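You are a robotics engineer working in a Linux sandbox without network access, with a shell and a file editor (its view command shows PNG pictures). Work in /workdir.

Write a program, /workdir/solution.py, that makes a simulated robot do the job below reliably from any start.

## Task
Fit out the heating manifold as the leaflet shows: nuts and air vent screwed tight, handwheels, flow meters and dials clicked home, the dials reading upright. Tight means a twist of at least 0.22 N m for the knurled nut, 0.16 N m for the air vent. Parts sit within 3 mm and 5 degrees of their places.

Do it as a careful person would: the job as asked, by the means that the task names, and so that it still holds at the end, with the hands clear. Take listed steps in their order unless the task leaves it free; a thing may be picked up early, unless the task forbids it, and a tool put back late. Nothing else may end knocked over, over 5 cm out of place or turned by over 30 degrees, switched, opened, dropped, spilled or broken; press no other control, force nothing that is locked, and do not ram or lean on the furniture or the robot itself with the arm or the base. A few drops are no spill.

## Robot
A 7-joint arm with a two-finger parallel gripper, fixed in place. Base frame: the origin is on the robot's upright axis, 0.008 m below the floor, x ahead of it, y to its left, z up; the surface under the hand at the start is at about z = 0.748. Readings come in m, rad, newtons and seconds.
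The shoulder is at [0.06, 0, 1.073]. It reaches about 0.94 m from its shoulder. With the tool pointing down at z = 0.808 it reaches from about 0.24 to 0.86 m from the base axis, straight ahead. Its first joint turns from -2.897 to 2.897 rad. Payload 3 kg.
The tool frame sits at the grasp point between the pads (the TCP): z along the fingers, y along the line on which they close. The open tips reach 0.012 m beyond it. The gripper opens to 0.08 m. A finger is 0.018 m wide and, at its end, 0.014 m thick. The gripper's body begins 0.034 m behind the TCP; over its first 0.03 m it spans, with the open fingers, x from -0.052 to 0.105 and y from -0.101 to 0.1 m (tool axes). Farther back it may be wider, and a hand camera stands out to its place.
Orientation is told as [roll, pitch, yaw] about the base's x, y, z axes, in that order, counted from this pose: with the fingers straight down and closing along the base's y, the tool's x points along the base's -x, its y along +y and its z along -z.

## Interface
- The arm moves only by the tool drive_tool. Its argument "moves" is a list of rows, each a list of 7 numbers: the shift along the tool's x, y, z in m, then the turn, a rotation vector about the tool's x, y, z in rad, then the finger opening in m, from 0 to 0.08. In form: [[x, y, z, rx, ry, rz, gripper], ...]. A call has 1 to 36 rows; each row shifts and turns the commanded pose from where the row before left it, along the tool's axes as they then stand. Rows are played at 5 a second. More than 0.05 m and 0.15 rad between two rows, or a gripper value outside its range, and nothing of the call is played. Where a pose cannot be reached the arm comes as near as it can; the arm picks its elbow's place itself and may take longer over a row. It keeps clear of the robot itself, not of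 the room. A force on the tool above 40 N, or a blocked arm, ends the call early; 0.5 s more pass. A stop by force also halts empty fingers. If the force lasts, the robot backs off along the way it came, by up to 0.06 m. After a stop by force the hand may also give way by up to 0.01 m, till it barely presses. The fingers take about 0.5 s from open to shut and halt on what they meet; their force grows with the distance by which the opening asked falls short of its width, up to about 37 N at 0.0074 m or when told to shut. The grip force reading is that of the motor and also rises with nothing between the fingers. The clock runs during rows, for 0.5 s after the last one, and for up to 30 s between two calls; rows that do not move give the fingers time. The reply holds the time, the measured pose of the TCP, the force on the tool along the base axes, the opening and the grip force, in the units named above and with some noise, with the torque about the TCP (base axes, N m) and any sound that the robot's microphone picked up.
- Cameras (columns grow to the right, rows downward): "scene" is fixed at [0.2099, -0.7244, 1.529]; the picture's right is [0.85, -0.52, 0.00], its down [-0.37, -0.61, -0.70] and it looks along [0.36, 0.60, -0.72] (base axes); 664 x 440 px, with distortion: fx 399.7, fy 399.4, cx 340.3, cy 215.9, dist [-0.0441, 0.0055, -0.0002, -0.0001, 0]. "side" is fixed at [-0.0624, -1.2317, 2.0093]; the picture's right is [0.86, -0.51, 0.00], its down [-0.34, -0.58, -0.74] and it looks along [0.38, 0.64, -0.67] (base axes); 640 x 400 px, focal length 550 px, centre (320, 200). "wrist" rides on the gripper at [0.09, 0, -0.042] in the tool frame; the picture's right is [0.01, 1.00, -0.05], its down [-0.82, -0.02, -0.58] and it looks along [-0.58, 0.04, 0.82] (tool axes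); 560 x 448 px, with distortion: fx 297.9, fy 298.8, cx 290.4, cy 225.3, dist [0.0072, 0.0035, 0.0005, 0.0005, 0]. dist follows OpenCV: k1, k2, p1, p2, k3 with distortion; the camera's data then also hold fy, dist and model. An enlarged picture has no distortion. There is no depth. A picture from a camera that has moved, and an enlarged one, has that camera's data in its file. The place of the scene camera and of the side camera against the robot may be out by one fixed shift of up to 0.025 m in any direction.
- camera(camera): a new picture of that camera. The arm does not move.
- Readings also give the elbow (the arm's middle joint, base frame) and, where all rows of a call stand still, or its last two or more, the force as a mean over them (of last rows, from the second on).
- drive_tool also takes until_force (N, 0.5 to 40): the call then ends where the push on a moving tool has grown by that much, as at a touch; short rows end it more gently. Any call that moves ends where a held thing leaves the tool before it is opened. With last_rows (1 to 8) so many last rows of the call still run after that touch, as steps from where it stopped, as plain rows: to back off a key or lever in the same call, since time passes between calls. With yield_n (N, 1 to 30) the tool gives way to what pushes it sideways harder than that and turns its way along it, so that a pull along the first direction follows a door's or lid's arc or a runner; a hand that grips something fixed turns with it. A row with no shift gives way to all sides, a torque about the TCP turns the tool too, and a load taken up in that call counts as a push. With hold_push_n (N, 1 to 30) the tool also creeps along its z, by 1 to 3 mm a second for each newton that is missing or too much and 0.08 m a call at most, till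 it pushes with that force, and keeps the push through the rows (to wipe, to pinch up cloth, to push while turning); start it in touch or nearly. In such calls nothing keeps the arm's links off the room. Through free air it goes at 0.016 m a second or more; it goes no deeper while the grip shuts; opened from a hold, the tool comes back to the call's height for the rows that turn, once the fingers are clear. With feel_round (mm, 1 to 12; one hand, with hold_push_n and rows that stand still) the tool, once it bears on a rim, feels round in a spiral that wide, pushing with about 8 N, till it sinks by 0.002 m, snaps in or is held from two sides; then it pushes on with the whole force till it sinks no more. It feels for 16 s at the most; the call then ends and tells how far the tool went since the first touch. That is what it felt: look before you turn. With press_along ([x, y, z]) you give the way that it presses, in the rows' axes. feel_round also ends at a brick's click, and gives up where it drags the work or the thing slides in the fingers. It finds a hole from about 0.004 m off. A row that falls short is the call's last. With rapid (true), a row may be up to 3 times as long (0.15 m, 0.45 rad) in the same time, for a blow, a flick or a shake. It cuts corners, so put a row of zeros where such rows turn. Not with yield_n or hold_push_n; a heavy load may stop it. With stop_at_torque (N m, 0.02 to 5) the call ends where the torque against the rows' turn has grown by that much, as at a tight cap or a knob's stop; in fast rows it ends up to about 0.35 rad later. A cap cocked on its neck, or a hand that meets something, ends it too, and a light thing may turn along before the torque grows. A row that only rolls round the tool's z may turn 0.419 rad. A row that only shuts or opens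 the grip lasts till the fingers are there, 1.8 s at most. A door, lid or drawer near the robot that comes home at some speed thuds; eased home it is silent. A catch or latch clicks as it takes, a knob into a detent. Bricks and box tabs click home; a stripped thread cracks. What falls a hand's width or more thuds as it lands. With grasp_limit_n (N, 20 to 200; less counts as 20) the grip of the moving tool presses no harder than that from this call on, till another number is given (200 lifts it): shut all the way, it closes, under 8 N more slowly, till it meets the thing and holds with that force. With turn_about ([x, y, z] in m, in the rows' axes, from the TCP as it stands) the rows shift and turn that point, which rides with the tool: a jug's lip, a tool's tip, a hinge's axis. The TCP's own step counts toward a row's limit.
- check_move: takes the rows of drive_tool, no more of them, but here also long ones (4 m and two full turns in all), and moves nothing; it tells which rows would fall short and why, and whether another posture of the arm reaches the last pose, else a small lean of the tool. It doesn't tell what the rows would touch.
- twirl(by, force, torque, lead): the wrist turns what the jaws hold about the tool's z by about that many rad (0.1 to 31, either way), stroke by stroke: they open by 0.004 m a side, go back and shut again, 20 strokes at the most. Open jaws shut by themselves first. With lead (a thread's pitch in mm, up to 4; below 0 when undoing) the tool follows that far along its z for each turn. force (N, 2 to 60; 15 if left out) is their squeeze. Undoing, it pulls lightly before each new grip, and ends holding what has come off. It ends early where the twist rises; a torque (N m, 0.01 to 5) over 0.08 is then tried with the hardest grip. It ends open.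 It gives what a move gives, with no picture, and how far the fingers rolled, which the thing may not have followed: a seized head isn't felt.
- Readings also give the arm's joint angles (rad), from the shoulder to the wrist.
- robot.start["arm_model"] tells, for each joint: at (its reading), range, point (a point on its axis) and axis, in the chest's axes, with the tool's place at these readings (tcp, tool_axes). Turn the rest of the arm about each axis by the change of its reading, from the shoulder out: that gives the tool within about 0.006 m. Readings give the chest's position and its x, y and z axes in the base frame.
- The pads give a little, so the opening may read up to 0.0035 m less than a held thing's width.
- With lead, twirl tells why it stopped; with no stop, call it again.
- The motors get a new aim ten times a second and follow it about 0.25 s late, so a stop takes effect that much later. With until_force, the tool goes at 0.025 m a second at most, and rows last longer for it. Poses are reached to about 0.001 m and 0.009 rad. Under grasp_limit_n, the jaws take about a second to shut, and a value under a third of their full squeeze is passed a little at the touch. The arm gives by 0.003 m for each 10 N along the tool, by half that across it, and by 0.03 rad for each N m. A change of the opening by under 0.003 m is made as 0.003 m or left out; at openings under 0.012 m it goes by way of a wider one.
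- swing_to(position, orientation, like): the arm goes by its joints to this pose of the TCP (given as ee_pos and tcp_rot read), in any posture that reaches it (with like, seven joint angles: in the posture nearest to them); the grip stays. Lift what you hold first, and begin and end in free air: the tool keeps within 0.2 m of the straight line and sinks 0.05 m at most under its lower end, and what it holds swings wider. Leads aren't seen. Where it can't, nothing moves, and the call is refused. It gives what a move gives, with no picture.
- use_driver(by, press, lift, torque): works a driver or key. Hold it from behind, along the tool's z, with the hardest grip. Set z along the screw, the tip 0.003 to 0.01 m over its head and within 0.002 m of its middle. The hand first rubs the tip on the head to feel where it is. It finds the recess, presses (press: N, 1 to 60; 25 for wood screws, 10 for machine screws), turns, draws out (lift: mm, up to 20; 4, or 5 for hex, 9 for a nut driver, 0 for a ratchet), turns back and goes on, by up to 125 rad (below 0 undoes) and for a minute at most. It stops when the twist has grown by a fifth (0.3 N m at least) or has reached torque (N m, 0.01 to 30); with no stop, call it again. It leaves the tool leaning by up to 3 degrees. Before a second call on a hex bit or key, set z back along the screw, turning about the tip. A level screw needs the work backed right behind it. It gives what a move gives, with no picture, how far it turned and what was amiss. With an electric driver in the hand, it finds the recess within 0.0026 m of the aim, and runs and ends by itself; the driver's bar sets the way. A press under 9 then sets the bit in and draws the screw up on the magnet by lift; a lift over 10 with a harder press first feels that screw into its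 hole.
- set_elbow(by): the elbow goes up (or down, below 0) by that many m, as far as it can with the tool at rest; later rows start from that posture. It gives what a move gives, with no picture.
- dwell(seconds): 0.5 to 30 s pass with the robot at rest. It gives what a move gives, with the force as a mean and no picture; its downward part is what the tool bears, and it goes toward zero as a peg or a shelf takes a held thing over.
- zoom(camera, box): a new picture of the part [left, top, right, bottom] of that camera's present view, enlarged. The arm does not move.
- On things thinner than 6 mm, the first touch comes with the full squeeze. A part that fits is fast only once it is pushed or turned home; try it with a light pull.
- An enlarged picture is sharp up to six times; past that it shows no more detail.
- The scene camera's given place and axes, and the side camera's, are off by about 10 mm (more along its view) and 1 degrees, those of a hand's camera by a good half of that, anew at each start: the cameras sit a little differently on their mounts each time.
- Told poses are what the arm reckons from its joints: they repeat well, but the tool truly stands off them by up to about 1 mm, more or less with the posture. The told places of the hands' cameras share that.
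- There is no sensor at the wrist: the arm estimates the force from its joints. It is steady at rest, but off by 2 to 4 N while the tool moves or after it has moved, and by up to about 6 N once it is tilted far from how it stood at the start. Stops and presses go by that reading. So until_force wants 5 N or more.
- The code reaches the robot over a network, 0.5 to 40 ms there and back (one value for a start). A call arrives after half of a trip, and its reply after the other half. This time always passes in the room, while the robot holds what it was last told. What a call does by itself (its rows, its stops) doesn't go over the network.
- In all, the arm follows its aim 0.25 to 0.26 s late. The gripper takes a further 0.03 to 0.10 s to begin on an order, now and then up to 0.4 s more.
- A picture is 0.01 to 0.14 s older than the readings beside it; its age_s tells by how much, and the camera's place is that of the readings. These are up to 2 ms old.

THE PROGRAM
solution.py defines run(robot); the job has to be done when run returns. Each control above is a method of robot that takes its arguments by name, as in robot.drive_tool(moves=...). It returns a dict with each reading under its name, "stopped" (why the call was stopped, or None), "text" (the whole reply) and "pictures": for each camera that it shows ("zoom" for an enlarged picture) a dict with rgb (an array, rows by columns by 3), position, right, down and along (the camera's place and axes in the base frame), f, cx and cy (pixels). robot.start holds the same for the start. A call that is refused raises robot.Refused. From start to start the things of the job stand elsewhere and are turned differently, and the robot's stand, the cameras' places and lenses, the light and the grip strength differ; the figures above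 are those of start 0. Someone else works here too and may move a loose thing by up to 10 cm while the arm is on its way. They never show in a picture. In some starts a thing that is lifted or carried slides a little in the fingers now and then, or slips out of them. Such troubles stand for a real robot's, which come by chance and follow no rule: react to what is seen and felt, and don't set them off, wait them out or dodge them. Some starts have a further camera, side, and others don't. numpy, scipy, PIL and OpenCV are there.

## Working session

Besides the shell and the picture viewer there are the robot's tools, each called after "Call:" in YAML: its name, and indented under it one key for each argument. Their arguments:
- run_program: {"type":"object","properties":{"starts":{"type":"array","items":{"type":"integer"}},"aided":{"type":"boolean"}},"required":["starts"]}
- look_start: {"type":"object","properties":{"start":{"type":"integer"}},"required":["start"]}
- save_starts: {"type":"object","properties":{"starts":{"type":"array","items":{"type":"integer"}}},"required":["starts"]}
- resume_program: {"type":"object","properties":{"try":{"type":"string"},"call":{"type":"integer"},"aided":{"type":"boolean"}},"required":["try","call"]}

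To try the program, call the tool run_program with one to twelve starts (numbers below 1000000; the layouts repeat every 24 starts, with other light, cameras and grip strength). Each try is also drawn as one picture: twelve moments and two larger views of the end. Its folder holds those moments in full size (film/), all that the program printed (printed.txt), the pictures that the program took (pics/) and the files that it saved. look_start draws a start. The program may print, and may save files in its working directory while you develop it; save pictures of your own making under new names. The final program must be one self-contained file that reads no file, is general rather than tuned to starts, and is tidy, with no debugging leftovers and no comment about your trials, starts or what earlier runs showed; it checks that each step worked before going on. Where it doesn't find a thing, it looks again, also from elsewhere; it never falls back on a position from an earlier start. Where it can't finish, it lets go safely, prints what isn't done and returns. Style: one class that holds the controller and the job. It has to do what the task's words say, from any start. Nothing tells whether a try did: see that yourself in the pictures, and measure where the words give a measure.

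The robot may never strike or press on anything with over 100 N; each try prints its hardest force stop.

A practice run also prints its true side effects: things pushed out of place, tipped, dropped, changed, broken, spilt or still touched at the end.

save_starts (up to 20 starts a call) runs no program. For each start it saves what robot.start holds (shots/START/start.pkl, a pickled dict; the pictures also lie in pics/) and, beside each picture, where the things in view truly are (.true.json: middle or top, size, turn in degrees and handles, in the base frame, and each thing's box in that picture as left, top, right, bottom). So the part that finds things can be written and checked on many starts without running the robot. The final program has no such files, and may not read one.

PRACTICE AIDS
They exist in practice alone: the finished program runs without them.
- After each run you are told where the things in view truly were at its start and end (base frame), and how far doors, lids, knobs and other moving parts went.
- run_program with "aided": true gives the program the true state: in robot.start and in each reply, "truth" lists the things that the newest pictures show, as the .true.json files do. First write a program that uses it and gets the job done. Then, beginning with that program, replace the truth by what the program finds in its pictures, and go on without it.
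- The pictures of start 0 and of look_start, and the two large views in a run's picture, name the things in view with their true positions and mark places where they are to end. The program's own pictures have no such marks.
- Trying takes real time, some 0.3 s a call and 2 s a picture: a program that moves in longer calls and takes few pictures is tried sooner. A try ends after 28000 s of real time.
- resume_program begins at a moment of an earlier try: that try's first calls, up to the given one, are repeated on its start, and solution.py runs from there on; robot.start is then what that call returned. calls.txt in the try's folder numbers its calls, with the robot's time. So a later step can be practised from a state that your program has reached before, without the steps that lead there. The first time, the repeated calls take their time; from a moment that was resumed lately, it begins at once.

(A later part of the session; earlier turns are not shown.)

```bash
cd /workdir && cat src/c_see.py
```

```text
    # ---- Pictures

    def look(self):
        return self.view_of(self.robot.camera(camera='wrist')['pictures']['wrist'])

    def visit(self, position, yaw, pitch=0.0):
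        self.hover(position, yaw, pitch)
        self.set_jaws(WIDE_OPEN)
        return self.look()

    def view_of(self, picture):
        """A picture freed of distortion, with its camera's pose and its edges."""
        lens = np.array([[picture['f'], 0, picture['cx'] - 0.5],
                         [0, picture.get('fy', picture['f']), picture['cy'] - 0.5], [0, 0, 1]])
        maps = cv2.initUndistortRectifyMap(lens, np.float64(picture.get('dist', np.zeros(5))),
                                           None, lens, picture['rgb'].shape[1::-1], cv2.CV_32FC1)
        rgb = cv2.remap(picture['rgb'], *maps, cv2.INTER_CUBIC, borderMode=cv2.BORDER_REPLICATE)
        axes = Rotation.from_matrix(np.c_[picture['right'], picture['down'], picture['along']])
        fingers = [(box_corners(box, 2) * MM + Y * self.opening / 2) * [1, side, 1]
                   for box in FINGER for side in (1, -1)]
        view = Record(rgb=rgb, lens=lens, told=(np.array(picture['position']), axes.as_matrix()),
                      edges=[edge_map(rgb, blur) for blur in (0.8, 2)],
                      fingers=[self.position + finger @ self.axes.T for finger in fingers])
        return self.remount(view)

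    def remount(self, view):
        """Corrects a view's pose by what is known of the camera's mount."""
        eye, axes = view.told
        view.eye, view.axes = eye + axes @ self.mount[:3], axes @ rotation(self.mount[3:])
        return view

    def classify(self, view, centre):
        """Gives each pixel its log odds for each material; none where known things show."""
        known = silhouette(view, view.fingers + self.fixtures + self.blocks
                           + [self.body(part) for part in self.fitted])
        known = cv2.dilate(np.uint8(known), np.ones((7, 7))) > 0
        pixels = np.dstack(np.indices(known.shape)[::-1])
        near = np.linalg.norm(unproject(view, pixels, centre[2]) - centre, axis=2) < 0.3
        bench = near & ~known if (near & ~known).sum() > 3000 else ~known
        tone = against_bench(view.rgb, bench)
        odds = np.dstack([-0.5 * (((tone - mean) / spread) ** 2).sum(2) - np.log(spread.prod())
                          for mean, spread in MATERIALS])
        bare = np.maximum(odds[..., BENCH], odds[..., SHADOW])
        floor = np.where(odds[..., BENCH] > 5, np.float32(-4), np.float32(-2))
        odds = np.maximum(odds - np.maximum(bare, -0.5)[..., None], floor[..., None])
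        odds[..., BENCH] = odds[..., SHADOW] = np.clip(bare - 3, -4, 3)
        odds[known] = odds[[0, -1]] = odds[:, [0, -1]] = 0
        view.odds = odds
        return view

    @staticmethod
    def drop_surroundings(view):
        """Takes the odds from all that runs out of the picture: floor, walls, other benches."""
        things = np.uint8(view.odds[..., BRASS:].max(2) > 0)
        _, labels = cv2.connectedComponents(cv2.erode(things, np.ones((5, 5))))
        outer = np.setdiff1d(np.r_[labels[[4, -5]].ravel(), labels[:, [4, -5]].ravel()], 0)
        view.odds[cv2.dilate(np.uint8(np.isin(labels, outer)), np.ones((9, 9))) > 0] = 0

    def blob(self, view, mask, size):
        """The pixel round which a mask is densest over a size in metres, and how dense."""
        blur = size * view.lens[0, 0] / (view.eye[2] - self.origin[2])
        _, density, _, pixel = cv2.minMaxLoc(cv2.GaussianBlur(np.float32(mask), (0, 0), blur))
        return density, np.array(pixel)

    @staticmethod
    def explain(views, solid):
        """Takes the odds from the pixels that a newly found thing accounts for."""
        for view in views:
            view.odds[cv2.dilate(np.uint8(silhouette(view, [solid])), np.ones((7, 7))) > 0] = 0

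    def match_faces(self, views, faces, guess, span, slack=1):
        """Finds (x, y, yaw, scale) of a flat-faced thing by colour, then by its first face."""
        corner, first, second, materials = map(np.array, zip(*faces))
        shares = (0.5 + np.arange(800)[:, None] * [0.7548777, 0.5698403]) % 1
        sides, normals = np.stack([first, second], 1), np.cross(first, second)
        points = corner[:, None] + shares @ sides
        corners = (corner[:, None] + [(0, 0), (1, 0), (1, 1), (0, 1)] @ sides).reshape(-1, 3)

        def placed(poses, shape):
            feet = np.insert(poses[:, :2], 2, self.origin[2], 1)
            return rotated(shape, turn(2, poses[:, 2])) * poses[:, 3, None, None] + feet[:, None]

        def evidence(poses, count=None):
            places = placed(poses, points[:, :count].reshape(-1, 3))
            total, places = 0, places.reshape(len(poses), len(faces), -1, 3)
            outward = rotated(normals, turn(2, poses[:, 2]))[..., None]
            for view in views:
                area = np.maximum(unit(view.eye - places) @ outward, 0)[..., 0]
                total = total + (area * odds_at(view, places, materials[:, None])).mean(2).sum(1)
            return total * (poses[:, 3] / MM) ** 2

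        pose, _ = search(lambda poses: evidence(poses, 100), guess, span, 3000, rounds=5)
        pose, weight = search(evidence, pose, np.minimum(span, [0.02, 0.02, 0.08, 0.08 * MM]), 300)
        rim = np.linspace(corners[:4], corners[[1, 2, 3, 0]], 40).reshape(-1, 3)
        along = np.tile(unit(corners[[1, 2, 3, 0]] - corners[:4]), (40, 1)) @ turn(2, pose[2]).T
        matches = [edge_match(view, placed(pose[None], rim)[0], along) for view in views]
        doubt = slack * np.minimum(span, [*[0.03 * first[0, 0] * MM] * 2, 0.03, 0.09 * MM])
        for coarse, share in ((True, 1), (False, 0.25)):
            pose, _ = search(lambda poses: sum(match(placed(poses, rim), coarse)
                                               for match in matches),
                             pose, doubt * share, 2000 * slack ** 2)
        return Record(pose=pose, evidence=weight, solid=placed(pose[None], corners)[0])

    def body(self, part, every=25):
        """Points on the surface of a part where it is now."""
        frame = facing(part.foot, part.axis, SHOULDER)
        return part.foot + skin(part.kind)[0][::every] @ frame.T * self.scale

    def outline(self, view, kind, foot, axis):
        """Points and tangents of the edges that a round thing shows in a view."""
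        frame = facing(foot, axis, view.eye)
        eye = (view.eye - foot) @ frame / self.scale
        points, tangents = [], []
        for (last_radius, last_height, _), (radius, height, _) in itertools.pairwise(
                PROFILES[kind] if kind in KINDS else PROFILES[kind][1:]):
            ring = turn(2, np.linspace(0, 2 * np.pi, radius and int(3 * radius + 25), False))
            points.append(ring[:, :, 0] * radius + Z * height)
            tangents.append(ring[:, :, 1])
            if radius == last_radius < eye[0]:
                levels = np.arange(last_height + 0.6, height, 1.2 / unit(eye)[0])[:, None]
                for side in turn(2, np.arccos(radius / eye[0]) * np.array([1, -1]))[:, :, 0]:
                    points.append(side * radius + Z * levels)
                    tangents.append(Z * np.ones_like(levels))
        points, tangents = np.concatenate(points), np.concatenate(tangents)
        seen = visible(kind, points, eye)
        return foot + points[seen] @ frame.T * self.scale, tangents[seen] @ frame.T

    def centre_on_edges(self, view, kind, foot, span):
        """Shifts an upright round thing sideways onto its edges; gives its foot and the match."""
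        points, tangents = self.outline(view, kind, foot, Z)
        match = edge_match(view, points, tangents)
        shift, score = search(lambda shifts: match(points + shifts[:, None]),
                              np.zeros(3), [span, span, 0], 150)
        return foot + shift, score * in_picture(view, points).all()

    def colour_evidence(self, view, kind, feet, axes):
        """For poses of a part: its odds summed over its seen area in mm2, and that area."""
        slant = np.degrees(np.arccos(np.clip((unit(view.eye - feet) * axes).sum(1), -1, 1)))
        points, normals, materials, areas = (table[np.int32(slant / 10 + 0.5)]
                                             for table in patches(kind))
        frames = facing(feet, axes, view.eye)
        places = feet[:, None] + rotated(points, frames) * self.scale
        odds = odds_at(view, places, materials)
        if kind == 'flow meter':    # when it stands, the red collar shows through its glass
            glass = (points[..., 2] > 27) & (axes[:, 2:] > 0.9)
            odds[glass] = np.maximum(odds_at(view, places, GREY), odds_at(view, places, RED))[glass]
        if kind in POLISHED:
            odds[(odds < 0) & (rotated(normals, frames)[..., 2] < 0.4)] *= 0.3
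        return (odds * areas).sum(1), ((odds != 0) * areas).sum(1)

    def resting(self, kind, tilt, poses):
        """Feet and axes of a part that rests on the bench, its middle at (x, y, heading)."""
        radius, height, _ = np.array(PROFILES[kind]).T
        lean = np.radians(tilt)
        axes = turn(2, poses[:, 2]) @ [np.sin(lean), 0, np.cos(lean)]
        level = self.origin[2] + (radius * np.sin(lean) - height * np.cos(lean)).max() * self.scale
        feet = poses[:, :2] - axes[:, :2] * middle_of(kind) * self.scale
        return np.insert(feet, 2, level, 1), axes

    def match_colours(self, view, kind, tilt, guess, swivel):
        def evidence(poses):
            return self.colour_evidence(view, kind, *self.resting(kind, tilt, poses))[0]

        pose, weight = search(evidence, guess, [0.02, 0.02, swivel], int(100 + 130 * swivel), 5)
        return Record(kind=kind, tilt=tilt, pose=pose, evidence=weight)

    def match_edges(self, view, part):
        """A copy of a resting part with its pose refined, rated by its edges and its colours."""
        (foot,), (axis,) = self.resting(part.kind, part.tilt, part.pose[None])
        pivot = np.r_[part.pose[:2], 0]
        points, tangents = self.outline(view, part.kind, foot, axis)
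        match = edge_match(view, points, tangents)

        def score(changes):
            shifts = (pivot + changes * [1, 1, 0])[:, None]
            return match(rotated(points - pivot, turn(2, changes[:, 2])) + shifts)

        swivel, count = (0.15, 1000) if part.tilt % 180 else (0, 400)
        change, edges = search(score, np.zeros(3), [0.004, 0.004, swivel], count)
        feet, axes = self.resting(part.kind, part.tilt, (part.pose + change)[None])
        kind = self.which_dial(view, feet[0]) if part.kind in DIALS and not part.tilt else part.kind
        (evidence,), (area,) = self.colour_evidence(view, kind, feet, axes)
        return Record(kind=kind, tilt=part.tilt, pose=part.pose + change, foot=feet[0],
                      axis=axes[0], evidence=evidence, edges=edges, colours=evidence / (area + 50),
                      merit=evidence * edges ** 3)

    def which_dial(self, view, foot):
        """Tells upright dials apart by whether the bezel is darker than the face."""
        ring = turn(2, np.linspace(0, 2 * np.pi, 60))[:, :, 0]
        rings = foot + np.array([12 * ring + 39 * Z, 20.7 * ring + 38 * Z]) * self.scale
        face, bezel = np.median(sample(view, view.rgb, rings), axis=(1, 2))
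        return 'pressure gauge' if bezel < 0.7 * face else 'thermometer'

    def guess(self, view, pixel):
        """The three parts and resting poses that best explain what shows round a pixel."""
        trials = []
        for kind in filter(self.wanted, KINDS):
            for tilt in KINDS[kind].rests:
                (foot,), (axis,) = self.resting(kind, tilt, np.zeros((1, 3)))
                x, y, _ = unproject(view, pixel, foot[2] + axis[2] * middle_of(kind) * self.scale)
                lying = bool(tilt % 180)
                trials.append(self.match_colours(view, kind, tilt, [x, y, 0], np.pi * lying))
                if lying:
                    reverse = trials[-1].pose + [0, 0, np.pi]
                    trials.append(self.match_colours(view, kind, tilt, reverse, 0.4))
        trials.sort(key=lambda part: -part.evidence)
        rivals = [part for part in trials[1:10] if part.evidence > 0.55 * trials[0].evidence]
        return sorted((self.match_edges(view, part) for part in trials[:1] + rivals),
                      key=lambda part: -part.merit)[:3]

    def identify(self, views, view, pixel, expected):
        """The part at a pixel of one view on which all views agree best; None if there is none."""
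        guesses = self.guess(view, pixel)
        middle = self.body(guesses[0]).mean(0)
        guesses += [self.match_edges(view, part) for part in expected
                    if np.linalg.norm(part.pose[:2] - middle[:2]) < 0.025]
        around = middle + box_points([(-30, 30, -30, 30, 0, 0)], 6) * MM
        others = [other for other in views
                  if other is not view and (odds_at(other, around, BENCH) != 0).mean() > 0.6]
        for other in others:
            guesses += self.guess(other, project(other, middle))
        distinct = {(part.kind, part.tilt, np.cos(part.pose[2]) > 0): part
                    for part in sorted(guesses, key=lambda part: part.merit)}

        def rating(sightings):
            foreseen = any(part.axis @ sightings[0].axis > 0.9 for part in expected)
            return sum(part.merit for part in sightings) * (1 + 0.15 * foreseen)

        best = max(([self.match_edges(other, part) for other in [view, *others]]
                    for part in distinct.values()), key=rating)
        return max(filter(self.credible, best), key=lambda part: part.merit, default=None)

    def wanted(self, kind):
        """How many parts of a kind are still to be fitted."""
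        return KINDS[kind].count - sum(part.kind == kind for part in self.fitted)

    def stands_alone(self, solid):
        """Whether a solid lies mostly clear of the things that are known to be there."""
        own, *others = (cv2.convexHull(np.float32(points[:, :2] / MM)) for points in
                        [solid, *map(self.body, self.parts), *self.fixtures, *self.blocks])
        overlap = sum(max(cv2.intersectConvexConvex(own, other)[0], 0) for other in others)
        return overlap < 0.35 * cv2.contourArea(own)

    def credible(self, part):
        return (part.evidence > 300 and part.colours > 0.5 and part.edges + part.colours / 10 > 1
                and self.stands_alone(self.body(part)))

    def find_parts(self, views, view, centre, reach, expected=()):
        """Adds to the loose parts all others that one of the views shows round a point."""
        pixels = np.dstack(np.indices(view.rgb.shape[:2])[::-1])
        ground = unproject(view, pixels, self.origin[2] + 0.015)
        untried = np.linalg.norm((ground - centre)[..., :2], axis=2) < reach
        for _ in range(25):
            density, pixel = self.blob(view, untried & (view.odds[..., BRASS:].max(2) > 2), 0.007)
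            if density < 0.25:
                break
            untried &= np.linalg.norm(ground - ground[pixel[1], pixel[0]], axis=2) > 0.015
            if part := self.identify(views, view, pixel, expected):
                self.parts.append(part)
                self.explain(views, self.body(part))

    # ---- Finding the manifold and the things round it

    def find_manifold(self):
        """Spots the manifold in any picture and returns a view of it from above."""
        given = (self.view_of(picture) for picture in self.robot.start['pictures'].values())
        swept = (self.visit(turn(2, yaw) @ [0.45, 0, self.origin[2] + 0.36], yaw)
                 for yaw in (0, 0.7, -0.7))
        for view in itertools.chain(given, swept):
            centre = unproject(view, view.lens[:2, 2], self.origin[2])
            found = self.match_faces([self.classify(view, centre)], MANIFOLD_FACES,
                                     [*centre[:2], heading(centre) - np.pi / 2, MM],
                                     [0.22, 0.22, 0.6, 0])
            x, y, yaw, _ = found.pose
            if found.evidence < 20000 or not 0.4 < np.hypot(x, y) < 0.85:
                continue
            centre = np.array([x, y, self.origin[2]])
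            view = self.visit(centre + 0.33 * Z, yaw - np.pi / 2, 0.6)
            found = self.match_faces([self.classify(view, centre)], MANIFOLD_FACES, found.pose,
                                     [0.08, 0.08, 0.1, 0.1 * MM])
            if found.evidence > 60000:
                self.origin[:2], self.scale = found.pose[:2], found.pose[3]
                self.frame = turn(2, found.pose[2])
                return view
        raise RuntimeError('the manifold was not found')

    def on_manifold(self, points):
        return self.origin + np.asarray(points) @ self.frame.T * self.scale

    def sight_sockets(self, view):
        """Which sockets a view shows, and the pixels of the middles of their rims."""
        feet = self.on_manifold(SOCKETS)
        points, tangents = (np.concatenate(column)[::3] for column in
                            zip(*(self.outline(view, 'socket', foot, Z) for foot in feet)))
        match = edge_match(view, points, tangents)

        def moved(changes, shape):
            turned = rotated(shape - self.origin, turn(2, changes[:, 3]))
            return turned + self.origin + changes[:, None, :3]

        change, _ = search(lambda changes: match(moved(changes, points), coarse=True),
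                           np.zeros(4), [0.018, 0.018, 0.025, 0.02], 6000)
        change, _ = search(lambda changes: match(moved(changes, points)),
                           change, [0.002, 0.002, 0.004, 0.01], 600)
        feet, scores = map(np.array, zip(*(self.centre_on_edges(view, 'socket', foot, 0.0015)
                                           for foot in moved(change[None], feet)[0])))
        rims = project(view, feet + RIM * self.scale * Z)
        return Record(told=view.told, lens=view.lens, sockets=SOCKETS[scores > 0.7],
                      pixels=rims[scores > 0.7])

    def adjust(self, sightings):
        """Solves for the manifold's pose and size and the camera's mount; gives pixel errors."""
        prior = np.r_[self.origin[:2], ROUGH_BENCH, heading(self.frame[:, 0]), 1, np.zeros(6)]
        spread = np.array([1, 1, 0.01, 1, 0.1, 0.005, 0.005, 0.012, 0.01, 0.01, 0.01])

        def errors(state):
            self.origin, self.frame = state[:3].copy(), turn(2, state[3])
            self.scale, self.mount = state[4] * MM, state[5:].copy()
            return np.concatenate([project(self.remount(seen),
                                           self.on_manifold(seen.sockets + RIM * Z)) - seen.pixels
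                                   for seen in sightings]).ravel()

        best = least_squares(lambda state: np.r_[errors(state) / 0.7, (state - prior) / spread],
                             prior, loss='soft_l1', x_scale=spread)
        return errors(best.x)

    def calibrate(self, overview):
        """Looks at the sockets from all round, the hand upright and then pitched for height."""
        upright = [(0, 0, 0.14, np.pi), (0, 0, 0.14, 1.6), (0, -0.05, 0.22, 0), (0, 0, 0.14, -1.3),
                   (0, 0, 0.14, 0), (0, 0, 0.18, 0.8), (0, 0, 0.18, 2.4), (0, -0.03, 0.18, -0.6)]
        pitched = [(0.13, 0, 0.34, -1.57), (-0.13, 0, 0.34, 1.57), (-0.11, -0.05, 0.33, 2.4),
                   (0.11, -0.05, 0.33, -2.4)]
        sightings = [self.sight_sockets(overview)]
        self.adjust(sightings)
        for stations, pitch, needed in ((upright, 0, 6), (pitched, 1.15, 8)):
            for *place, yaw in stations:
                view = self.visit(self.origin + self.frame @ place,
                                  heading(self.frame[:, 1]) + yaw, pitch)
                sightings.append(self.sight_sockets(view))
                errors, count = self.adjust(sightings), sightings[-1].pixels.size
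                if count < 8 or np.median(np.abs(errors[-count:])) > 1.5:
                    sightings.pop()
                    self.adjust(sightings)
                if len(sightings) == needed:
                    break
            else:
                raise RuntimeError('the views of the manifold do not agree')

    def survey(self, attempt=0):
        """Looks over the bench from above and finds all loose things; each attempt elsewhere."""
        self.rise()
        shift, views = (0, 0.07, -0.07)[attempt % 3], []
        for x, y, pitch in [(0, 0, 0.7), (-0.33, 0, 0.75), (-0.32, -0.16, 0.6),
                            (0, -0.18, 0.6), (0.32, -0.16, 0.6), (0.33, 0, 0.75)]:
            position = self.origin + self.frame @ [x + shift, y, 0.33]
            position[:2] *= max(1, NEAREST_LOOKOUT / np.linalg.norm(position[:2]))
            yaw = heading(self.frame[:, 1] + unit(position * [1, 1, 0])) + np.pi
            views.append(self.visit(position, yaw, pitch))
        self.take_stock(views)

    def take_stock(self, views):
        """Finds the leaflet, the wooden blocks and the parts in views from above."""
        self.blocks, self.parts = [], []
        for view in views:
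            self.classify(view, (self.origin + np.r_[view.eye[:2], self.origin[2]]) / 2)
        if len(self.fixtures) == len(MANIFOLD):
            guess = [*self.on_manifold([0, 300, 0])[:2], heading(self.frame[:, 0]), MM]
            span = [0.15, 0.15, 0.25, 0.07 * MM]
            leaflet = self.match_faces(views, LEAFLET_FACES, guess, span, slack=2)
            self.fixtures.append(leaflet.solid)
            self.explain(views, leaflet.solid)
        for view in views:
            self.drop_surroundings(view)
        self.find_blocks(views)
        for view in views:
            self.find_parts(views, view, self.origin, 0.68)
        self.map_obstacles()

    def find_blocks(self, views):
        """Finds the wooden blocks, starting from wherever the most wood shows."""
        untried = views * 2
        while untried:
            blobs = [self.blob(view, view.odds[..., WOOD] > 2, 0.04) for view in untried]
            index = np.argmax([density for density, _ in blobs])
            view, (density, pixel) = untried.pop(index), blobs[index]
            if density < 0.12:
                break
            guess = [*unproject(view, pixel, self.origin[2] + 0.02)[:2], 0, self.scale]
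            block = max((self.match_faces(views, faces, guess, [0.09, 0.09, np.pi / 2, 0])
                         for faces in BLOCK_FACES), key=lambda found: found.evidence)
            if block.evidence > 18000 and self.stands_alone(block.solid):
                self.blocks.append(block.solid)
                self.explain(views, block.solid)

    def read_labels(self, view):
        """The handwheels in the order of the colours of the circuits' labels."""
        label = box_points([(-20, 20, LABEL_Y - 7, LABEL_Y + 7, 8, 8)], 1)

        def agreement(order):
            return sum((odds_at(view, self.on_manifold(label + x * X), WHEEL_COLOURS[name]) > 0)
                       .sum() for x, name in zip(CIRCUITS, order))
        return max(itertools.permutations(WHEEL_COLOURS), key=agreement)

    def read_dial(self, view, kind, foot):
        """The heading of the top of an upright dial's scale, from its red needle at zero."""
        hub = foot + PROFILES[kind][-1][1] * self.scale * Z
        size = np.array(view.rgb.shape[1::-1])
        middle = np.clip(project(view, hub), size / 7, size * 6 / 7)
        box = np.int32(np.r_[middle - size / 7, middle + size / 7]).tolist()
        close = self.view_of(self.robot.zoom(camera='wrist', box=box)['pictures']['zoom'])
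        redness = np.log(np.float32(close.rgb) + 20) @ np.float32([1, -0.5, -0.5])
        redness = cv2.GaussianBlur(redness, (0, 0), 2)
        needle = np.arange(3, 14, 0.25)[:, None] * X

        def score(lines):
            left, on, right = (
                sample(close, redness, hub + self.scale * rotated(
                    needle + (lines[:, 1, None, None] + aside) * Y,
                    turn(2, lines[:, 0] + NEEDLE_FROM_UP))) for aside in (-2, 0, 2))
            return (on - np.maximum(left, right)).mean(1)

        (up, _), contrast = search(score, [0, 0], [np.pi, 2.5], 3000, rounds=10)
        if contrast < 0.06:
            raise RuntimeError(f'the needle of the {kind} was not seen')
        return up

    def inspect(self, target, views):
        """Adds a close view of a part and its neighbours; returns the nearest one of its kind."""
        view = self.classify(self.look(), target.foot)
        views.append(view)
        known, self.parts = [part for part in self.parts if part is not target], []
        for part in sorted(known, key=lambda part: np.linalg.norm(part.foot - view.eye)):
            near = np.linalg.norm(part.foot - target.foot) < 0.12
            if near and in_picture(view, self.body(part)).all():
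                again = self.match_edges(view, part)
                if again.colours < -1:
                    continue
                part = again if self.credible(again) else part
            self.parts.append(part)
            self.explain([view], self.body(part))
        self.find_parts(views, view, target.foot, 0.13, [target])
        found = [part for part in self.parts
                 if part.kind == target.kind and in_picture(view, self.body(part)).mean() > 0.7]
        if not found:
            raise RuntimeError(f'the {target.kind} is not where it was thought to be')
        part = min(found, key=lambda part: np.linalg.norm(part.pose[:2] - target.pose[:2]))
        if part.kind in DIALS and part.tilt == 0:
            part.up = self.read_dial(view, part.kind, part.foot)
        return part
```

```bash
cd /workdir && cat src/d_plan.py; cat dev/build.py dev/wrap.py dev/ed.py dev/tr.sh
```

```text
    # ---- Planning

    def cells(self, points):
        """Rows and columns of the height map under points."""
        index = np.int32((points[..., :2] - self.origin[:2] + MAP_REACH) / CELL + 0.5)
        index = np.clip(index, 0, int(2 * MAP_REACH / CELL))
        return index[..., 1], index[..., 0]

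    def map_obstacles(self, *without, extra=()):
        """Maps the height of things above the bench, but for some parts; picks free spots."""
        heights = np.zeros((int(2 * MAP_REACH / CELL) + 1,) * 2, np.float32)
        slices = []
        for solid in self.fixtures + self.blocks:
            first, second = np.triu_indices(len(solid))
            points = np.linspace(solid[first], solid[second], 50).reshape(-1, 3)
            levels = np.arange(solid[:, 2].max(), solid[:, 2].min(), -0.005)
            slices += [(level, points[points[:, 2] > level - 0.008]) for level in levels]
        for level, points in sorted(slices, key=lambda item: item[0]):
            hull = cv2.convexHull(np.stack(self.cells(points)[::-1], 1))
            cv2.fillConvexPoly(heights, hull, level - self.origin[2])
        for part in [*self.parts, *self.fitted, *extra]:
            if not any(part is other for other in without):
                points = self.body(part, every=1)
                np.maximum.at(heights, self.cells(points), points[:, 2] - self.origin[2])
        self.heights = []
        for margin in MARGINS:
            disc = cv2.getStructuringElement(cv2.MORPH_ELLIPSE, (2 * round(margin / CELL) + 1,) * 2)
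            self.heights.append(cv2.dilate(heights + np.float32(margin) * (heights > 0), disc))
        space = cv2.distanceTransform(np.uint8(heights == 0), cv2.DIST_L2, 3) * CELL
        spots = self.origin + box_points([(-350, 350, -230, -50, 0, 0)], 20) @ self.frame.T * MM
        strain = np.interp(np.linalg.norm(spots[:, :2], axis=1),
                           [0.3, 0.41, 0.5, 1], [0.24, 0.018, 0, 0.1])
        merit = np.minimum(space[self.cells(spots)], 0.15) - strain
        for part in without:
            merit -= 0.1 * np.linalg.norm(spots - part.foot, axis=1)
        self.spots = []
        for _ in range(4):
            self.spots.append(spots[merit.argmax()])
            merit[np.linalg.norm(spots - self.spots[-1], axis=1) < 0.07] = -1

    def room(self, points):
        """How many of the margins lie between these points and the obstacles."""
        if self.heights is None:
            return len(MARGINS)
        cells, levels = self.cells(points), points[:, 2] - self.origin[2]
        return next((count for count in range(len(MARGINS), 0, -1)
                     if (levels > self.heights[count - 1][cells]).all()), 0)

    def fingers(self, opening):
        finger = self.finger_points + Y * opening / 2
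        return np.r_[finger, finger * [1, -1, 1]]

    def hand_room(self, position, axes, opening):
        """The room round the hand, from 0 (touching) to 5; its body needs more than a finger."""
        fingers = self.room(position + self.fingers(opening) @ axes.T)
        return fingers and min(fingers + 2,
                               self.room(position - 0.003 * Z + self.hand_points @ axes.T))

    def reach(self, position, axes, from_above=True):
        """The best posture in which to come to a pose, and its cost; None if there is none."""
        postures = inverse(position, axes)
        starts = inverse(self.overhead(position, axes), axes) if from_above else postures
        if not len(postures) or not len(starts):
            return None
        _, _, elbows, wrists = forward(postures)
        slack = np.minimum(postures - JOINT_RANGE[:, 0], JOINT_RANGE[:, 1] - postures)
        costs = (np.abs(postures) @ [0, 0, 0.5, 0, 0.35, 0, 0]
                 + 3 * np.maximum(0.4 - slack, 0).sum(1)
                 + np.maximum([1, 0.25] - postures[:, [3, 5]], 0) @ [3, 2])
        ball = unit(box_points([(-1, 1, -1, 1, -1, -0.1)], 0.5)) * 0.065
        changes = np.abs(postures[:, None] - starts).max(2)
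        for index in [index for index in np.argsort(costs) if changes[index].min() < 0.9][:6]:
            links = np.r_[np.linspace(elbows[index], wrists[index], 6),
                          [position - WRIST_TO_TOOL[2] * axes[:, 2]]]
            if self.room((links[:, None] + ball).reshape(-1, 3)) > 3:
                return Record(posture=starts[changes[index].argmin()], cost=costs[index])
        return None

    def grip(self, part, axes, level, width, gap, shift=(0, 0, 0)):
        """The tool round a part at some level of its axis, but no lower than the bench allows."""
        opening = min(width + 2 * gap, WIDE_OPEN)
        position = part.foot + part.axis * level * self.scale + axes @ shift
        depth = np.abs(axes[2]) @ [0.009, opening / 2 + 0.014, FINGERTIP]
        position = position + unit(Z - axes[:, 1] * axes[2, 1]) * max(
            0, self.origin[2] + depth + 0.002 - position[2])
        cost = (angle_between(self.axes, axes) > 0.35) + sum(
            4 if angle_between(other.axes, axes) < 0.5 else 2
            for other in self.tried if np.linalg.norm(other.position - position) < 0.015)
        return Record(kind=part.kind, tilt=part.tilt, position=position, axes=axes, level=level,
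                      opening=opening, width=width, foot=(part.foot - position) @ axes,
                      axis=part.axis @ axes, cost=cost)

    def contact(self, grip, low, high):
        """How many millimetres of a stretch of the part's axis lie between the pads."""
        band = grip.foot + np.arange(low + 0.5, high)[:, None] * grip.axis * self.scale
        return between_pads(band).sum()

    def grips(self, part):
        """Grips in which the pads hold a resting part squarely, free of obstacles or not."""
        holds = [(2 * radius, *band) for radius, *band in KINDS[part.kind].holds]
        if part.tilt % 180:
            ways = list(itertools.product((0, 180), (0, 8, -8, 16, -16), holds))
            bearing, half = part.pose[2], PROFILES[part.kind][-1][1] / 2
            if abs(part.tilt - 90) < 20:    # lying about level, it can be held end to end too
                ways += [(yaw, 0, (2 * half, half - 4, half + 4, half)) for yaw in (90, 270)]
        else:
            ways = itertools.product((np.arange(FACETS) + 0.5) * 360 / FACETS, (0,), holds)
            bearing = getattr(part, 'up', heading(self.frame[:, 1]))
        for (yaw, roll, (width, low, high, level)), pitch, gap in itertools.product(
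                ways, range(-50, 51, 5), (0.007, 0.003)):
            axes = (rotation(part.axis * np.radians(roll)) @ turn(2, bearing + np.radians(yaw))
                    @ turn(1, np.radians(pitch)) @ DOWN)
            grip = self.grip(part, axes, level, width * self.scale, gap)
            contact, grip.up = self.contact(grip, low, high), turn(2, bearing) @ X @ axes
            grip.cost += (0.15 * max(0, 12 - contact) + abs(roll) / 12 + abs(pitch) / 60
                          + 0.7 * (gap < 0.005))
            if contact >= 5:
                yield grip

    def pinches(self, part):
        """Makeshift grips from any side on any stretch of a part, which may swing round in them."""
        random, length = np.random.default_rng(0), PROFILES[part.kind][-1][1]
        body, attitudes = self.body(part, every=10), []
        for yaw, roll, pitch in random.uniform(-1, 1, (10000, 3)) * [np.pi, 0.75, 1.2]:
            axes = turn(2, yaw) @ turn(0, roll * abs(roll)) @ turn(1, pitch) @ DOWN
            near = body.mean(0) + 0.006 * (Z - axes[:, 2])
            if self.room(near + self.hand_points @ axes.T) and len(inverse(near, axes)):
                attitudes.append((axes, 5 * roll ** 2 + 0.7 * pitch ** 2))
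        for (axes, cost), (along, across, back, gap) in zip(itertools.cycle(attitudes),
                                                            random.uniform(-1, 1, (15000, 4))):
            skew = abs(part.axis @ axes[:, 1])
            level = length / 2 * (1 + along * (1 - skew ** 2))
            shift = np.array([0.006 * across, 0, -0.008 * abs(back)])
            points = (body - part.foot - part.axis * level * self.scale) @ axes - shift
            sides = points[between_pads(points), 1]
            if len(sides) >= 10:
                shift[1] = (sides.min() + sides.max()) / 2
                grip = self.grip(part, axes, level, np.ptp(sides), 0.006 + 0.004 * gap, shift)
                contact = self.contact(grip, 0, length)
                grip.cost += (cost + 0.15 * max(0, 12 - contact) + 6 * skew * np.sqrt(1 - skew ** 2)
                              + along ** 2 + across ** 2 + back ** 2)
                if contact >= 5:
                    yield grip

    def placing(self, grip, target):
        """The best pose in which a grip brings its part to a seat, or at some tilt to the bench.

        A target has the part's foot (None for any free spot), its tilt (None for as it lay) and
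        the degrees by which it may fall short of that tilt, to tip the rest of the way by itself.
        """
        lean = np.arctan2(grip.axis[0], -grip.axis[2])
        if target.tilt is None:
            attitude, tilt = grip.axes, grip.tilt
        else:
            tilt = target.tilt + target.short
            attitude = turn(1, lean - np.copysign(np.radians(tilt), lean)) @ DOWN
        yaws = np.radians(np.arange(-180, 180, 20))
        if target.foot is not None and grip.kind in DIALS:
            yaws = [-heading(attitude @ grip.up)]
        for spot in self.spots if target.foot is None else [target.foot]:
            if (target.foot is None and target.tilt in (None, grip.tilt)
                    and np.linalg.norm(spot - grip.position) < 0.08):
                continue
            options = []
            for yaw in yaws:
                axes = turn(2, heading(self.frame[:, 1]) + yaw) @ attitude
                foot, cost = spot, 0.25 * abs(yaw) + min(10 * abs(lean), 1)
                if target.foot is None:
                    pose = np.r_[spot[:2], heading(axes @ grip.axis)]
                    (foot,), (axis,) = self.resting(grip.kind, tilt, pose[None])
                    cost = 1 - axis @ unit(spot * [1, 1, 0]) if target.tilt != 0 else 0
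                position = foot - axes @ grip.foot
                if position[2] + (self.hand_points @ axes[2]).min() < self.origin[2] + 0.002:
                    return None
                room = self.hand_room(position, axes, grip.width + 0.012)
                reach = room and self.reach(position, axes)
                if reach:
                    options.append(Record(position=position, axes=axes, posture=reach.posture,
                                          cost=cost + reach.cost + 0.8 * (5 - room), target=target))
            if options:
                return min(options, key=lambda option: option.cost)
        return None

    @staticmethod
    def suits(grip, target):
        """Whether a grip is of the sort that can serve a target."""
        lean = np.degrees(np.arccos(np.clip(-grip.axis[2], -1, 1)))
        if target.tilt is None:
            return True
        if abs(grip.axis[1]) > 0.5:
            return False
        if target.foot is None:
            return abs(lean - target.tilt - target.short) < 76
        return lean < 81 and grip.level > 30 if grip.kind in SLENDER else lean < 1

    def grip_room(self, grip):
        """The room round the hand in a grip; none if the arm cannot reach it."""
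        if not hasattr(grip, 'room'):
            room = self.hand_room(grip.position, grip.axes, grip.opening)
            grip.reach = room and self.reach(grip.position, grip.axes)
            grip.room = room if grip.reach else 0
        return grip.room

    def access(self, part, *without, extra=()):
        """The room for the best grip on a part, as far as more of it matters."""
        self.map_obstacles(part, *without, extra=extra)
        grips = sorted(self.grips(part), key=lambda grip: grip.cost)
        return next((least for least in (3, 2, 1)
                     if any(self.grip_room(grip) >= least for grip in grips)), 0)

    def hemmed_in(self, part, goal):
        """Whether a part will be hard to get at once the goal's part has been fitted."""
        later = self.access(part, extra=[goal])
        return later < 3 and (later < self.access(part)
                              or self.access(part, *self.parts, extra=[goal]) < 2)

    def cheapest(self, part, targets, rooms, pinch=False):
        """The cheapest grip and placing for the most room and the first target that have any."""
        self.map_obstacles(part, extra=[Record(**vars(part))] if pinch else [])
        grips = sorted((self.pinches if pinch else self.grips)(part), key=lambda grip: grip.cost)
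        for least, target in itertools.product(rooms, targets):
            best = None
            for grip in grips:
                if (not self.suits(grip, target) or best and grip.cost > best.cost
                        or self.grip_room(grip) < least):
                    continue
                cost = grip.cost + grip.reach.cost + 0.8 * (5 - grip.room)
                place = not (best and cost > best.cost) and self.placing(grip, target)
                if place and not (best and cost + place.cost > best.cost):
                    best = Record(part=part, grip=grip, place=place, cost=cost + place.cost)
            if best:
                best.room = 0 if pinch else least
                best.cost += 10 * (target.foot is None) + 20 * (4 - best.room)
                return best
        return None

    def plan(self, part, goal):
        """A grip and a target for a part: the goal if possible, else a better lie on the bench."""
        if part.tilt == 180:
            targets = [Record(foot=None, tilt=90, short=short) for short in (0, 5, 10, 15)]
        else:
            targets = [Record(foot=None, tilt=0, short=short)
                       for short in range(0, KINDS[part.kind].rocks + 1, 5)]
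        aside = Record(foot=None, tilt=None, short=0)
        targets = [goal, *targets, aside] if part.kind == goal.kind else [aside, *targets]
        return (self.cheapest(part, targets, (4, 3, 2))
                or self.cheapest(part, [aside], (3, 2, 1), pinch=True))

    def review_surplus(self, needed):
        """Of a kind that was seen too often, one is the needed part mistaken, or none at all."""
        missing = all(part.kind != needed for part in self.parts)
        for kind in KINDS:
            alike = [part for part in self.parts if part.kind == kind]
            if len(alike) <= self.wanted(kind):
                continue
            worst = min(alike, key=lambda part: part.edges)
            if missing:
                for part in alike:
                    part.kind = needed
            elif worst.edges < 0.85:
                self.parts = [part for part in self.parts if part is not worst]

    def choose(self, goal):
        """The plan for the next part to take: one for the goal, unless another must go first."""
        def near(foot):
            return [part for part in self.parts if 0 < np.linalg.norm(part.foot - foot) < 0.22]

        self.review_surplus(goal.kind)
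        for part in near(goal.foot):
            if self.hemmed_in(part, goal) and (plan := self.plan(part, goal)):
                return plan
        parts = [part for part in self.parts if part.kind == goal.kind]
        best = min(filter(None, (self.plan(part, goal) for part in parts)),
                   key=lambda plan: plan.cost, default=None)
        room = best.room if best else 0
        for part in parts if room < 3 else []:
            for other in near(part.foot):
                if self.access(part, other) > room and (plan := self.plan(other, goal)):
                    return plan
        return best

    def lookout(self, part, grip):
        """A place on the way to a grip from which the camera looks steeply down on the part."""
        top = self.overhead(grip.position, grip.axes)
        eye, along = self.camera @ grip.axes.T
        for distance, steep in itertools.product((0.125, 0.15, 0.175, 0.2), (0.33, 0.2, 0.05)):
            steps = np.arange(0.015, distance, CELL)[:, None]
            tilt = unit(np.cross(-along, Z)) * min(steep, np.arccos(min(-along[2], 1)))
            sight = self.body(part).mean(0) - steps * (rotation(tilt) @ along)
            position = sight[-1] - eye
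            above = np.r_[top[:2], position[2]]
            way = np.r_[np.linspace(top, position, 8), np.linspace(position, above, 8)]
            postures = inverse(position, grip.axes)
            easy = (np.abs(postures - grip.reach.posture).max(1) < 0.7) & (postures[:, 3] > 0.75)
            if (easy.any() and position[2] > self.origin[2] + 0.085 and self.room(sight) > 1
                    and all(self.hand_room(point, grip.axes, grip.opening) > 4 for point in way)):
                return position
        return top

import glob,sys
s=''.join(open(f).read() for f in sorted(glob.glob('/workdir/src/*.py')))
o=dict(a.split('=',1) for a in sys.argv[1:] if '=' in a)
if 'final' not in sys.argv: s=s.replace('mishaps += 1','mishaps += 1; self.on_trouble()').replace('mishaps == 10','mishaps == 10 or self.looping()')+open('/workdir/dev/wrap.py').read()+f"RESUME={o.get('resume')!r}\nUNTIL={o.get('until',99)}\n"+(open(o['extra']).read() if 'extra' in o else '')
compile(s,'x','exec'); open('/workdir/solution.py','w').write(s); print(s.count('\n'),'lines')


# ======== development harness ========
import pickle, time, traceback, copy, os
np.set_printoptions(precision=1, suppress=True, linewidth=250)
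START = int(os.getcwd().split('start')[-1].split('_')[0]); LOG = open('trace.txt', 'w')
def log(*a): print(*a, file=LOG, flush=True)
class Spy:
    feels = 0
    def __init__(s, r): s.r, s.start, s.Refused, s.n, s.t, s.pic, s.truth = r, r.start if 'wrist' in r.start['pictures'] else dict(r.start, pictures=r.camera(camera='wrist')['pictures']), r.Refused, 0, 0, None, None
    def __getattr__(s, name):
        def call(**k):
            s.n += 1; s.feels += 'feel_round' in k
            try: r = getattr(s.r, name)(**k)
            except s.Refused as e: log('      REFUSED', name, e); print('REFUSED', name, str(e)[:150]); raise
            if 'moves' in k: m = np.array(k['moves']); k = dict(k, moves='%d %s' % (len(m), m[:, :6].sum(0) * 1000))
            if name == 'swing_to': k = {'like': np.round(k['like'], 2).tolist(), 'dq': round(float(np.abs(np.array(r['joint angles']) - k['like']).max()), 2)}
            s.t = r.get('t', s.t)
            if r.get('pictures'): s.pic = dict(list(r['pictures'].values())[0]); s.pic['rgb'] = None; s.pic['n'] = s.n; s.truth = r.get('truth')
            x = {a: b for a, b in r.items() if 'stopped' not in a and a not in ('text', 't', 'ee_pos', 'tcp_rot', 'force', 'moment', 'opening', 'grasp_force', 'joint angles', 'elbow', 'chest position', 'chest axes', 'pictures', 'truth', "joints allow a turn about the tool's z of", 'mean force', 'stops so far')}
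            log('     ', s.n, s.t, name, *k.values(), '>', *([np.array(r['ee_pos']) * 1000, 'F', r['force'], 'Mz', r['moment'][2], 'o', r['opening'], r['grasp_force'], *(['q', np.round(r['joint angles'], 1).tolist()] if name == 'twirl' or 'limit' in (r['stopped'] or '') else []), (r['stopped'] or '')[:60], x or ''] if 'ee_pos' in r else []))
            if 'heard' in r and r['heard'] not in ('snap', 'thud'): print('heard', r['heard'], s.n)
            return r
        return call
def state(f): return copy.deepcopy({k: v for k, v in f.__dict__.items() if k not in ('robot', 'heights', 'finger_points', 'hand_points', 'notes', 'events')})
class Dev(ManifoldFitter):
    notes = []; events = []
    def asked(s, *a): return True
    def note(s, *a): log('  ', *a)
    def event(s, what, st, **k):
        s.events.append(dict(k, what=what, state=st, pic=s.robot.pic, truth=s.robot.truth)); pickle.dump(s.events, open('events.pkl', 'wb'))
    def local(s, p): return (p - s.origin) @ s.frame / s.scale
    def look(s):
        v = super().look(); fr = traceback.extract_stack(); who = fr[-3].name if fr[-2].name == 'visit' else fr[-2].name
        s.event(who, state(s)); return v
    def inspect(s, t, V):
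        s.target = t; s.nviews = len(V); p = super().inspect(t, V); s.note('inspect', p.kind, p.tilt, 'moved', (p.pose - t.pose) * [1000, 1000, 57], 'e%.2f c%.1f' % (p.edges, p.colours), len(s.parts)); return p
    def survey(s, *a):
        t = time.process_time(); super().survey(*a); m = ' '.join(sorted(p.kind[:3] + (str(p.tilt) if p.tilt != KINDS[p.kind].rests[0] else '') for p in s.parts))
        s.note('survey', m, '%.0fs' % (time.process_time() - t))
        odd = {k[:3]: n for k in KINDS if (n := sum(p.kind == k for p in s.parts) - s.wanted(k))}
        if odd or len(s.blocks) != 2: print('survey', s.robot.n, len(s.blocks), odd)
    def approach(s, *a):
        p = super().approach(*a); g = p.grip
        s.note('plan', g.kind, s.local(p.part.foot), 'room', g.room, 'pitch %.0f' % np.degrees(np.arccos(-g.axes[2, 2])), 'level', g.level, 'to', 'seat' if p.place.target.foot is not None else (p.place.target.tilt, p.place.target.short)); return p
    def feel_down(s, *a, **k):
        r = super().feel_down(*a, **k)
        if s.held: s.note('foot', s.local(s.position + s.axes @ s.held.foot), r)
        return r
    def enter(s, t):
        s.pecks = s.robot.feels
        try: super().enter(t)
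        finally:
            n = s.robot.feels - s.pecks; s.note('feels', n, s.held and s.local(s.position + s.axes @ s.held.foot)); s.notes.append('f' * n)
    def withstands(s, *a):
        t = super().withstands(*a); s.note('twist', t); s.notes.append('+' if t else '-'); return t
    def move(s, p, *a, **k):
        r = super().move(p, *a, **k)
        if not r: log('          err', (s.position - p) * 1000, Rotation.from_matrix(s.aim[1].T @ s.axes).as_rotvec() * 1000)
        return r
    def set_down(s, *a): s.notes.append('s'); return super().set_down(*a)
    seen = []
    def looping(s): return len(s.seen) > 3 and len(set(s.seen[-4:])) == 1 and 'slipped' not in s.seen[-1]
    def on_trouble(s):
        import sys
        e = sys.exc_info()[1]; s.seen.append(str(e)); s.note('TROUBLE', e, s.local(s.position))
        if 'slipped' in str(e): s.notes.append('(slip %d)' % s.robot.n)
        else: print('trouble', s.robot.n, str(e)[:100])
    def carry(s, place, above):
        super().carry(place, above)
        if s.robot.truth: s.look()
    def fit(s, kind, st):
        if any(p.kind == kind and np.allclose(s.local(p.foot)[:2], st, atol=5) for p in s.fitted): return
        if len(s.fitted) >= UNTIL or not s.asked(kind, st): return
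        pickle.dump(state(s), open('state%d.pkl' % len(s.fitted), 'wb')); log('STEP', len(s.fitted), kind, st, 'after call', s.robot.n, 't', s.robot.t)
        s.notes.append('|' + kind[0].upper()); super().fit(kind, st)
    def prepare(s):
        if RESUME:
            s.__dict__.update(pickle.load(open(RESUME, 'rb'))); s.read(s.robot.start); s.map_obstacles(); return list(WHEEL_COLOURS)
        return super().prepare()
def run(robot):
    f = Dev(Spy(robot)); t = time.time()
    try: f.run()
    except Exception: print(traceback.format_exc()[-900:])
    print(''.join(f.notes), 'fitted', len(f.fitted), 't %.0f real %.0f cpu %.0f' % (f.robot.t, time.time() - t, time.process_time()), 'yaw %.1f' % np.degrees(heading(f.frame[:, 0])))
    pickle.dump(state(f), open('end.pkl', 'wb'))
import re,glob
def rep(old,new,n=1):
    hit=[f for f in sorted(glob.glob('/workdir/src/*.py')) if old in open(f).read()]
    assert len(hit)==1,(len(hit),old); s=open(hit[0]).read(); assert s.count(old)==n,(s.count(old),old); open(hit[0],'w').write(s.replace(old,new))
def meth(name,new):
    for f in sorted(glob.glob('/workdir/src/*.py')):
        s=open(f).read(); m=re.search(r'^    def %s\(.*?(?=^    def |^    @|^    # ----|^def |\Z)'%name,s,re.S|re.M)
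        if m:
            tail='\n\n\n' if s[m.end():].startswith('def ') else '\n\n'
            open(f,'w').write(s[:m.start()]+(new.strip('\n')+tail if new else '')+s[m.end():]); return
    raise KeyError(name)
#!/bin/bash
# tr.sh run from to
awk -v a=$2 -v b=$3 '/^      [0-9]/{n=$1} n>=a&&n<=b' /workdir/runs/$1/trace.txt | sed 's/  */ /g; s/drive_tool/d/; s/stopped in row/stop/' | grep -v err | sed -E 's/8 5 .[^]]*]/feel/; s/swing_to/s/; s/the force on the tool changed.*/touch/' | cut -c1-${4:-230}
```

```bash
cd /workdir && ls runs | tail -15; ls runs/054_start152; tail -30 runs/054_start152/trace.txt | cut -c1-260; ls exp | tail
```

```text
050_start71
051_start71
052_start71
054_start144
054_start145
054_start146
054_start147
054_start148
054_start149
054_start150
054_start151
054_start152
054_start153
054_start154
054_start155
calls.txt
end.pkl
events.pkl
film
film.png
pics
printed.txt
solution.py
state0.pkl
state1.pkl
state10.pkl
state11.pkl
state12.pkl
state13.pkl
state14.pkl
state2.pkl
state3.pkl
state4.pkl
state5.pkl
state6.pkl
state7.pkl
state8.pkl
state9.pkl
trace.txt
      343 1082.1 drive_tool 2 [0. 0. 0. 0. 0. 0.] > [ 125.7 -588.4  940.5] F [0.2, -0.7, 0.4] Mz 0.01 o 0.0552 0.0  
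      344 1083.9 drive_tool 6 [-49.2   4.7 103.5   0.    0.    0. ] > [ 116.8 -540.   837.1] F [-3.4, -1.3, 0.9] Mz -0.08 o 0.0552 0.0  
          err [-0.4 -0.1 -0.2] [2.  2.  4.1]
      345 1083.9 camera wrist >
      346 1083.9 zoom wrist [213, 80, 373, 208] >
   inspect thermometer 0 moved [-0.9  0.1  0. ] e1.00 c6.4 1
   plan thermometer [ 438.3 -122.9    0. ] room 5 pitch 0 level 34 to seat
      347 1086.6 drive_tool 6 [49.  -3.8  0.2  0.   0.  -0.9] > [ 124.7 -588.   837.4] F [-0.5, 0.1, -1.8] Mz -0.05 o 0.0552 0.0  
          err [0.2 0.5 0.3] [2. 2. 5.]
      348 1089.6 drive_tool 12 [ 0.   0.  59.6  0.   0.   0. ] 10 > [ 124.5 -589.   777.4] F [-0.6, 0.0, 1.0] Mz -0.13 o 0.0552 0.1  
          err [-0.  -0.5 -0.1] [2. 2. 5.]
      349 1090.7 drive_tool 2 [0. 0. 0. 0. 0. 0.] > [ 124.3 -588.9  777.3] F [-1.5, 0.5, 0.6] Mz -0.01 o 0.0399 41.0  
      350 1093.0 drive_tool 9 [   0.4    0.2 -163.3    0.     0.     0. ] > [ 124.6 -589.   941.1] F [0.8, -1.9, -2.1] Mz -0.13 o 0.0399 39.8  
          err [ 0.3 -0.1  0.3] [ 2.  1. -2.]
      351 1100.1 swing_to [-0.52, 0.24, 0.0, 2.12, 0.0, 0.79, 1.57] 0.02 > [ 557.1 -285.8  940.6] F [-0.8, -3.4, -0.5] Mz -0.12 o 0.0396 39.8  
      352 1101.9 drive_tool 6 [ 0.  0. 73.  0.  0.  0.] > [ 557.  -285.8  867.5] F [0.1, 0.3, -0.3] Mz -0.05 o 0.0396 39.5  
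          err [ 0.2  0.1 -0.4] [-0.  -4.  -5.6]
      353 1103.2 drive_tool 4 [ 0.   0.  11.2  0.   0.   0. ] > [ 557.  -285.8  856.5] F [-1.8, -1.9, 0.2] Mz -0.09 o 0.0396 39.9  
          err [ 0.2  0.1 -0.2] [-0.  -4.  -5.6]
      354 1104.9 drive_tool 10 [ 0.   0.  23.3  0.   0.   0. ] 7 > [ 557.1 -285.7  849.4] F [-3.1, 0.4, -0.4] Mz -0.08 o 0.0396 39.7 stopped in row 6: the force on the tool changed by as much a 
   foot [-121.8  -39.9   77.4] True
      355 1110.7 drive_tool 5 [0. 0. 0. 0. 0. 0.] 8 5 [0.003999989333341866, 0.001999982666698933, 0.9999900000273332] > [ 556.4 -285.8  845. ] F [0.0, -0.7, -1.0] Mz -0.04 o 0.0396 39.9 stopped in row 5: it sank and bears again, or is held from t {'the tool w
      356 1115.7 drive_tool 5 [0. 0. 0. 0. 0. 0.] 8 5 [-0.011999712002073592, -0.006999438843637303, 0.9999035027280089] > [ 556.  -285.6  844.2] F [-0.5, -1.0, 0.7] Mz -0.15 o 0.0396 39.6 stopped in row 5: it sank and bears again, or is held from t {'the tool
      357 1127.2 drive_tool 5 [0. 0. 0. 0. 0. 0.] 8 5 [-0.011999712002073589, -0.02599519899904277, 0.9995900442385706] > [ 557.1 -286.7  841.2] F [1.1, 0.3, 0.7] Mz -0.33 o 0.0396 40.2 stopped in row 5: it sank and bears again, or is held from t {'the tool we
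   feels 3 [-120.9  -39.4   68.6]
      358 1128.3 drive_tool 2 [0. 0. 0. 0. 0. 0.] > [ 557.1 -286.7  841.1] F [-0.2, -0.7, 0.9] Mz -0.08 o 0.0525 0.1  
      359 1130.2 drive_tool 7 [ -0.9  -0.6 -99.6   0.    0.    0. ] > [ 557.5 -287.5  940.9] F [-0.6, -0.6, -1.7] Mz -0.18 o 0.0525 0.0  
          err [ 0.4 -0.8  0.1] [-0.  -0.1 -8. ]
      360 1130.2 camera wrist >
      361 1130.2 zoom wrist [219, 140, 379, 268] >
skew.py
stuck.py
tw.py
x1.py
x10.py
x11.py
x2.py
x3.py
x4.py
x9.py
```

```bash
cd /workdir && cat exp/x11.py | head -40; tail -5 runs/054_start152/calls.txt | cut -c1-300; cat runs/054_start152/printed.txt; ls -la tmp/s152.pkl; grep -n "^      35[4-7]" runs/054_start152/trace.txt | cut -c100-600
```

```text
def run(robot):
    f = Dev(Spy(robot)); overview = f.find_manifold(); S = f.calibrate(overview); names = ['o', 'a', 'b', 'c', 'd', 'e']
    for x, y, height, yaw, pitch in [(0, -0.1, 0.29, np.pi, 1.15), (0, -0.08, 0.26, np.pi, 0.6), (0.11, -0.05, 0.33, 3.9, 1.15), (-0.11, -0.05, 0.33, 2.4, 1.15),
                                     (0.13, 0, 0.34, 4.7, 1.15), (-0.13, 0, 0.34, 1.57, 1.15), (0, -0.14, 0.28, np.pi, 1.4)]:
        view = f.visit(f.origin + f.frame @ [x, y, height], heading(f.frame[:, 1]) + yaw, pitch)
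        S.append(f.sight_sockets(view)); print(len(S[-1].sockets), end=' ')
    pickle.dump((S, state(f)), open('cal.pkl', 'wb'))
357 1127.2 s drive_tool
358 1128.3 s drive_tool
359 1130.2 s drive_tool
360 1130.2 s camera
361 1130.3 s zoom
Stopped because the thermometer does not read upright. Not fitted: thermometer.
|V|V|Vf|K+|K|Ks|As|B|G|Ys|F|Ff|F|P|Tfff fitted 14 t 1130 real 1255 cpu 87 yaw -136.6
-rw-r--r-- 1 agent agent 8799 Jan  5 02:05 tmp/s152.pkl
.1, 0.4, -0.4] Mz -0.08 o 0.0396 39.7 stopped in row 6: the force on the tool changed by as much a 
33, 0.9999900000273332] > [ 556.4 -285.8  845. ] F [0.0, -0.7, -1.0] Mz -0.04 o 0.0396 39.9 stopped in row 5: it sank and bears again, or is held from t {'the tool went since the first touch': [-0.0007, -0.0003, -0.0045]}
7303, 0.9999035027280089] > [ 556.  -285.6  844.2] F [-0.5, -1.0, 0.7] Mz -0.15 o 0.0396 39.6 stopped in row 5: it sank and bears again, or is held from t {'the tool went since the first touch': [-0.0006, 0.0004, -0.0007]}
277, 0.9995900442385706] > [ 557.1 -286.7  841.2] F [1.1, 0.3, 0.7] Mz -0.33 o 0.0396 40.2 stopped in row 5: it sank and bears again, or is held from t {'the tool went since the first touch': [0.0009, -0.001, -0.003], 'heard': 'snap'}
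```

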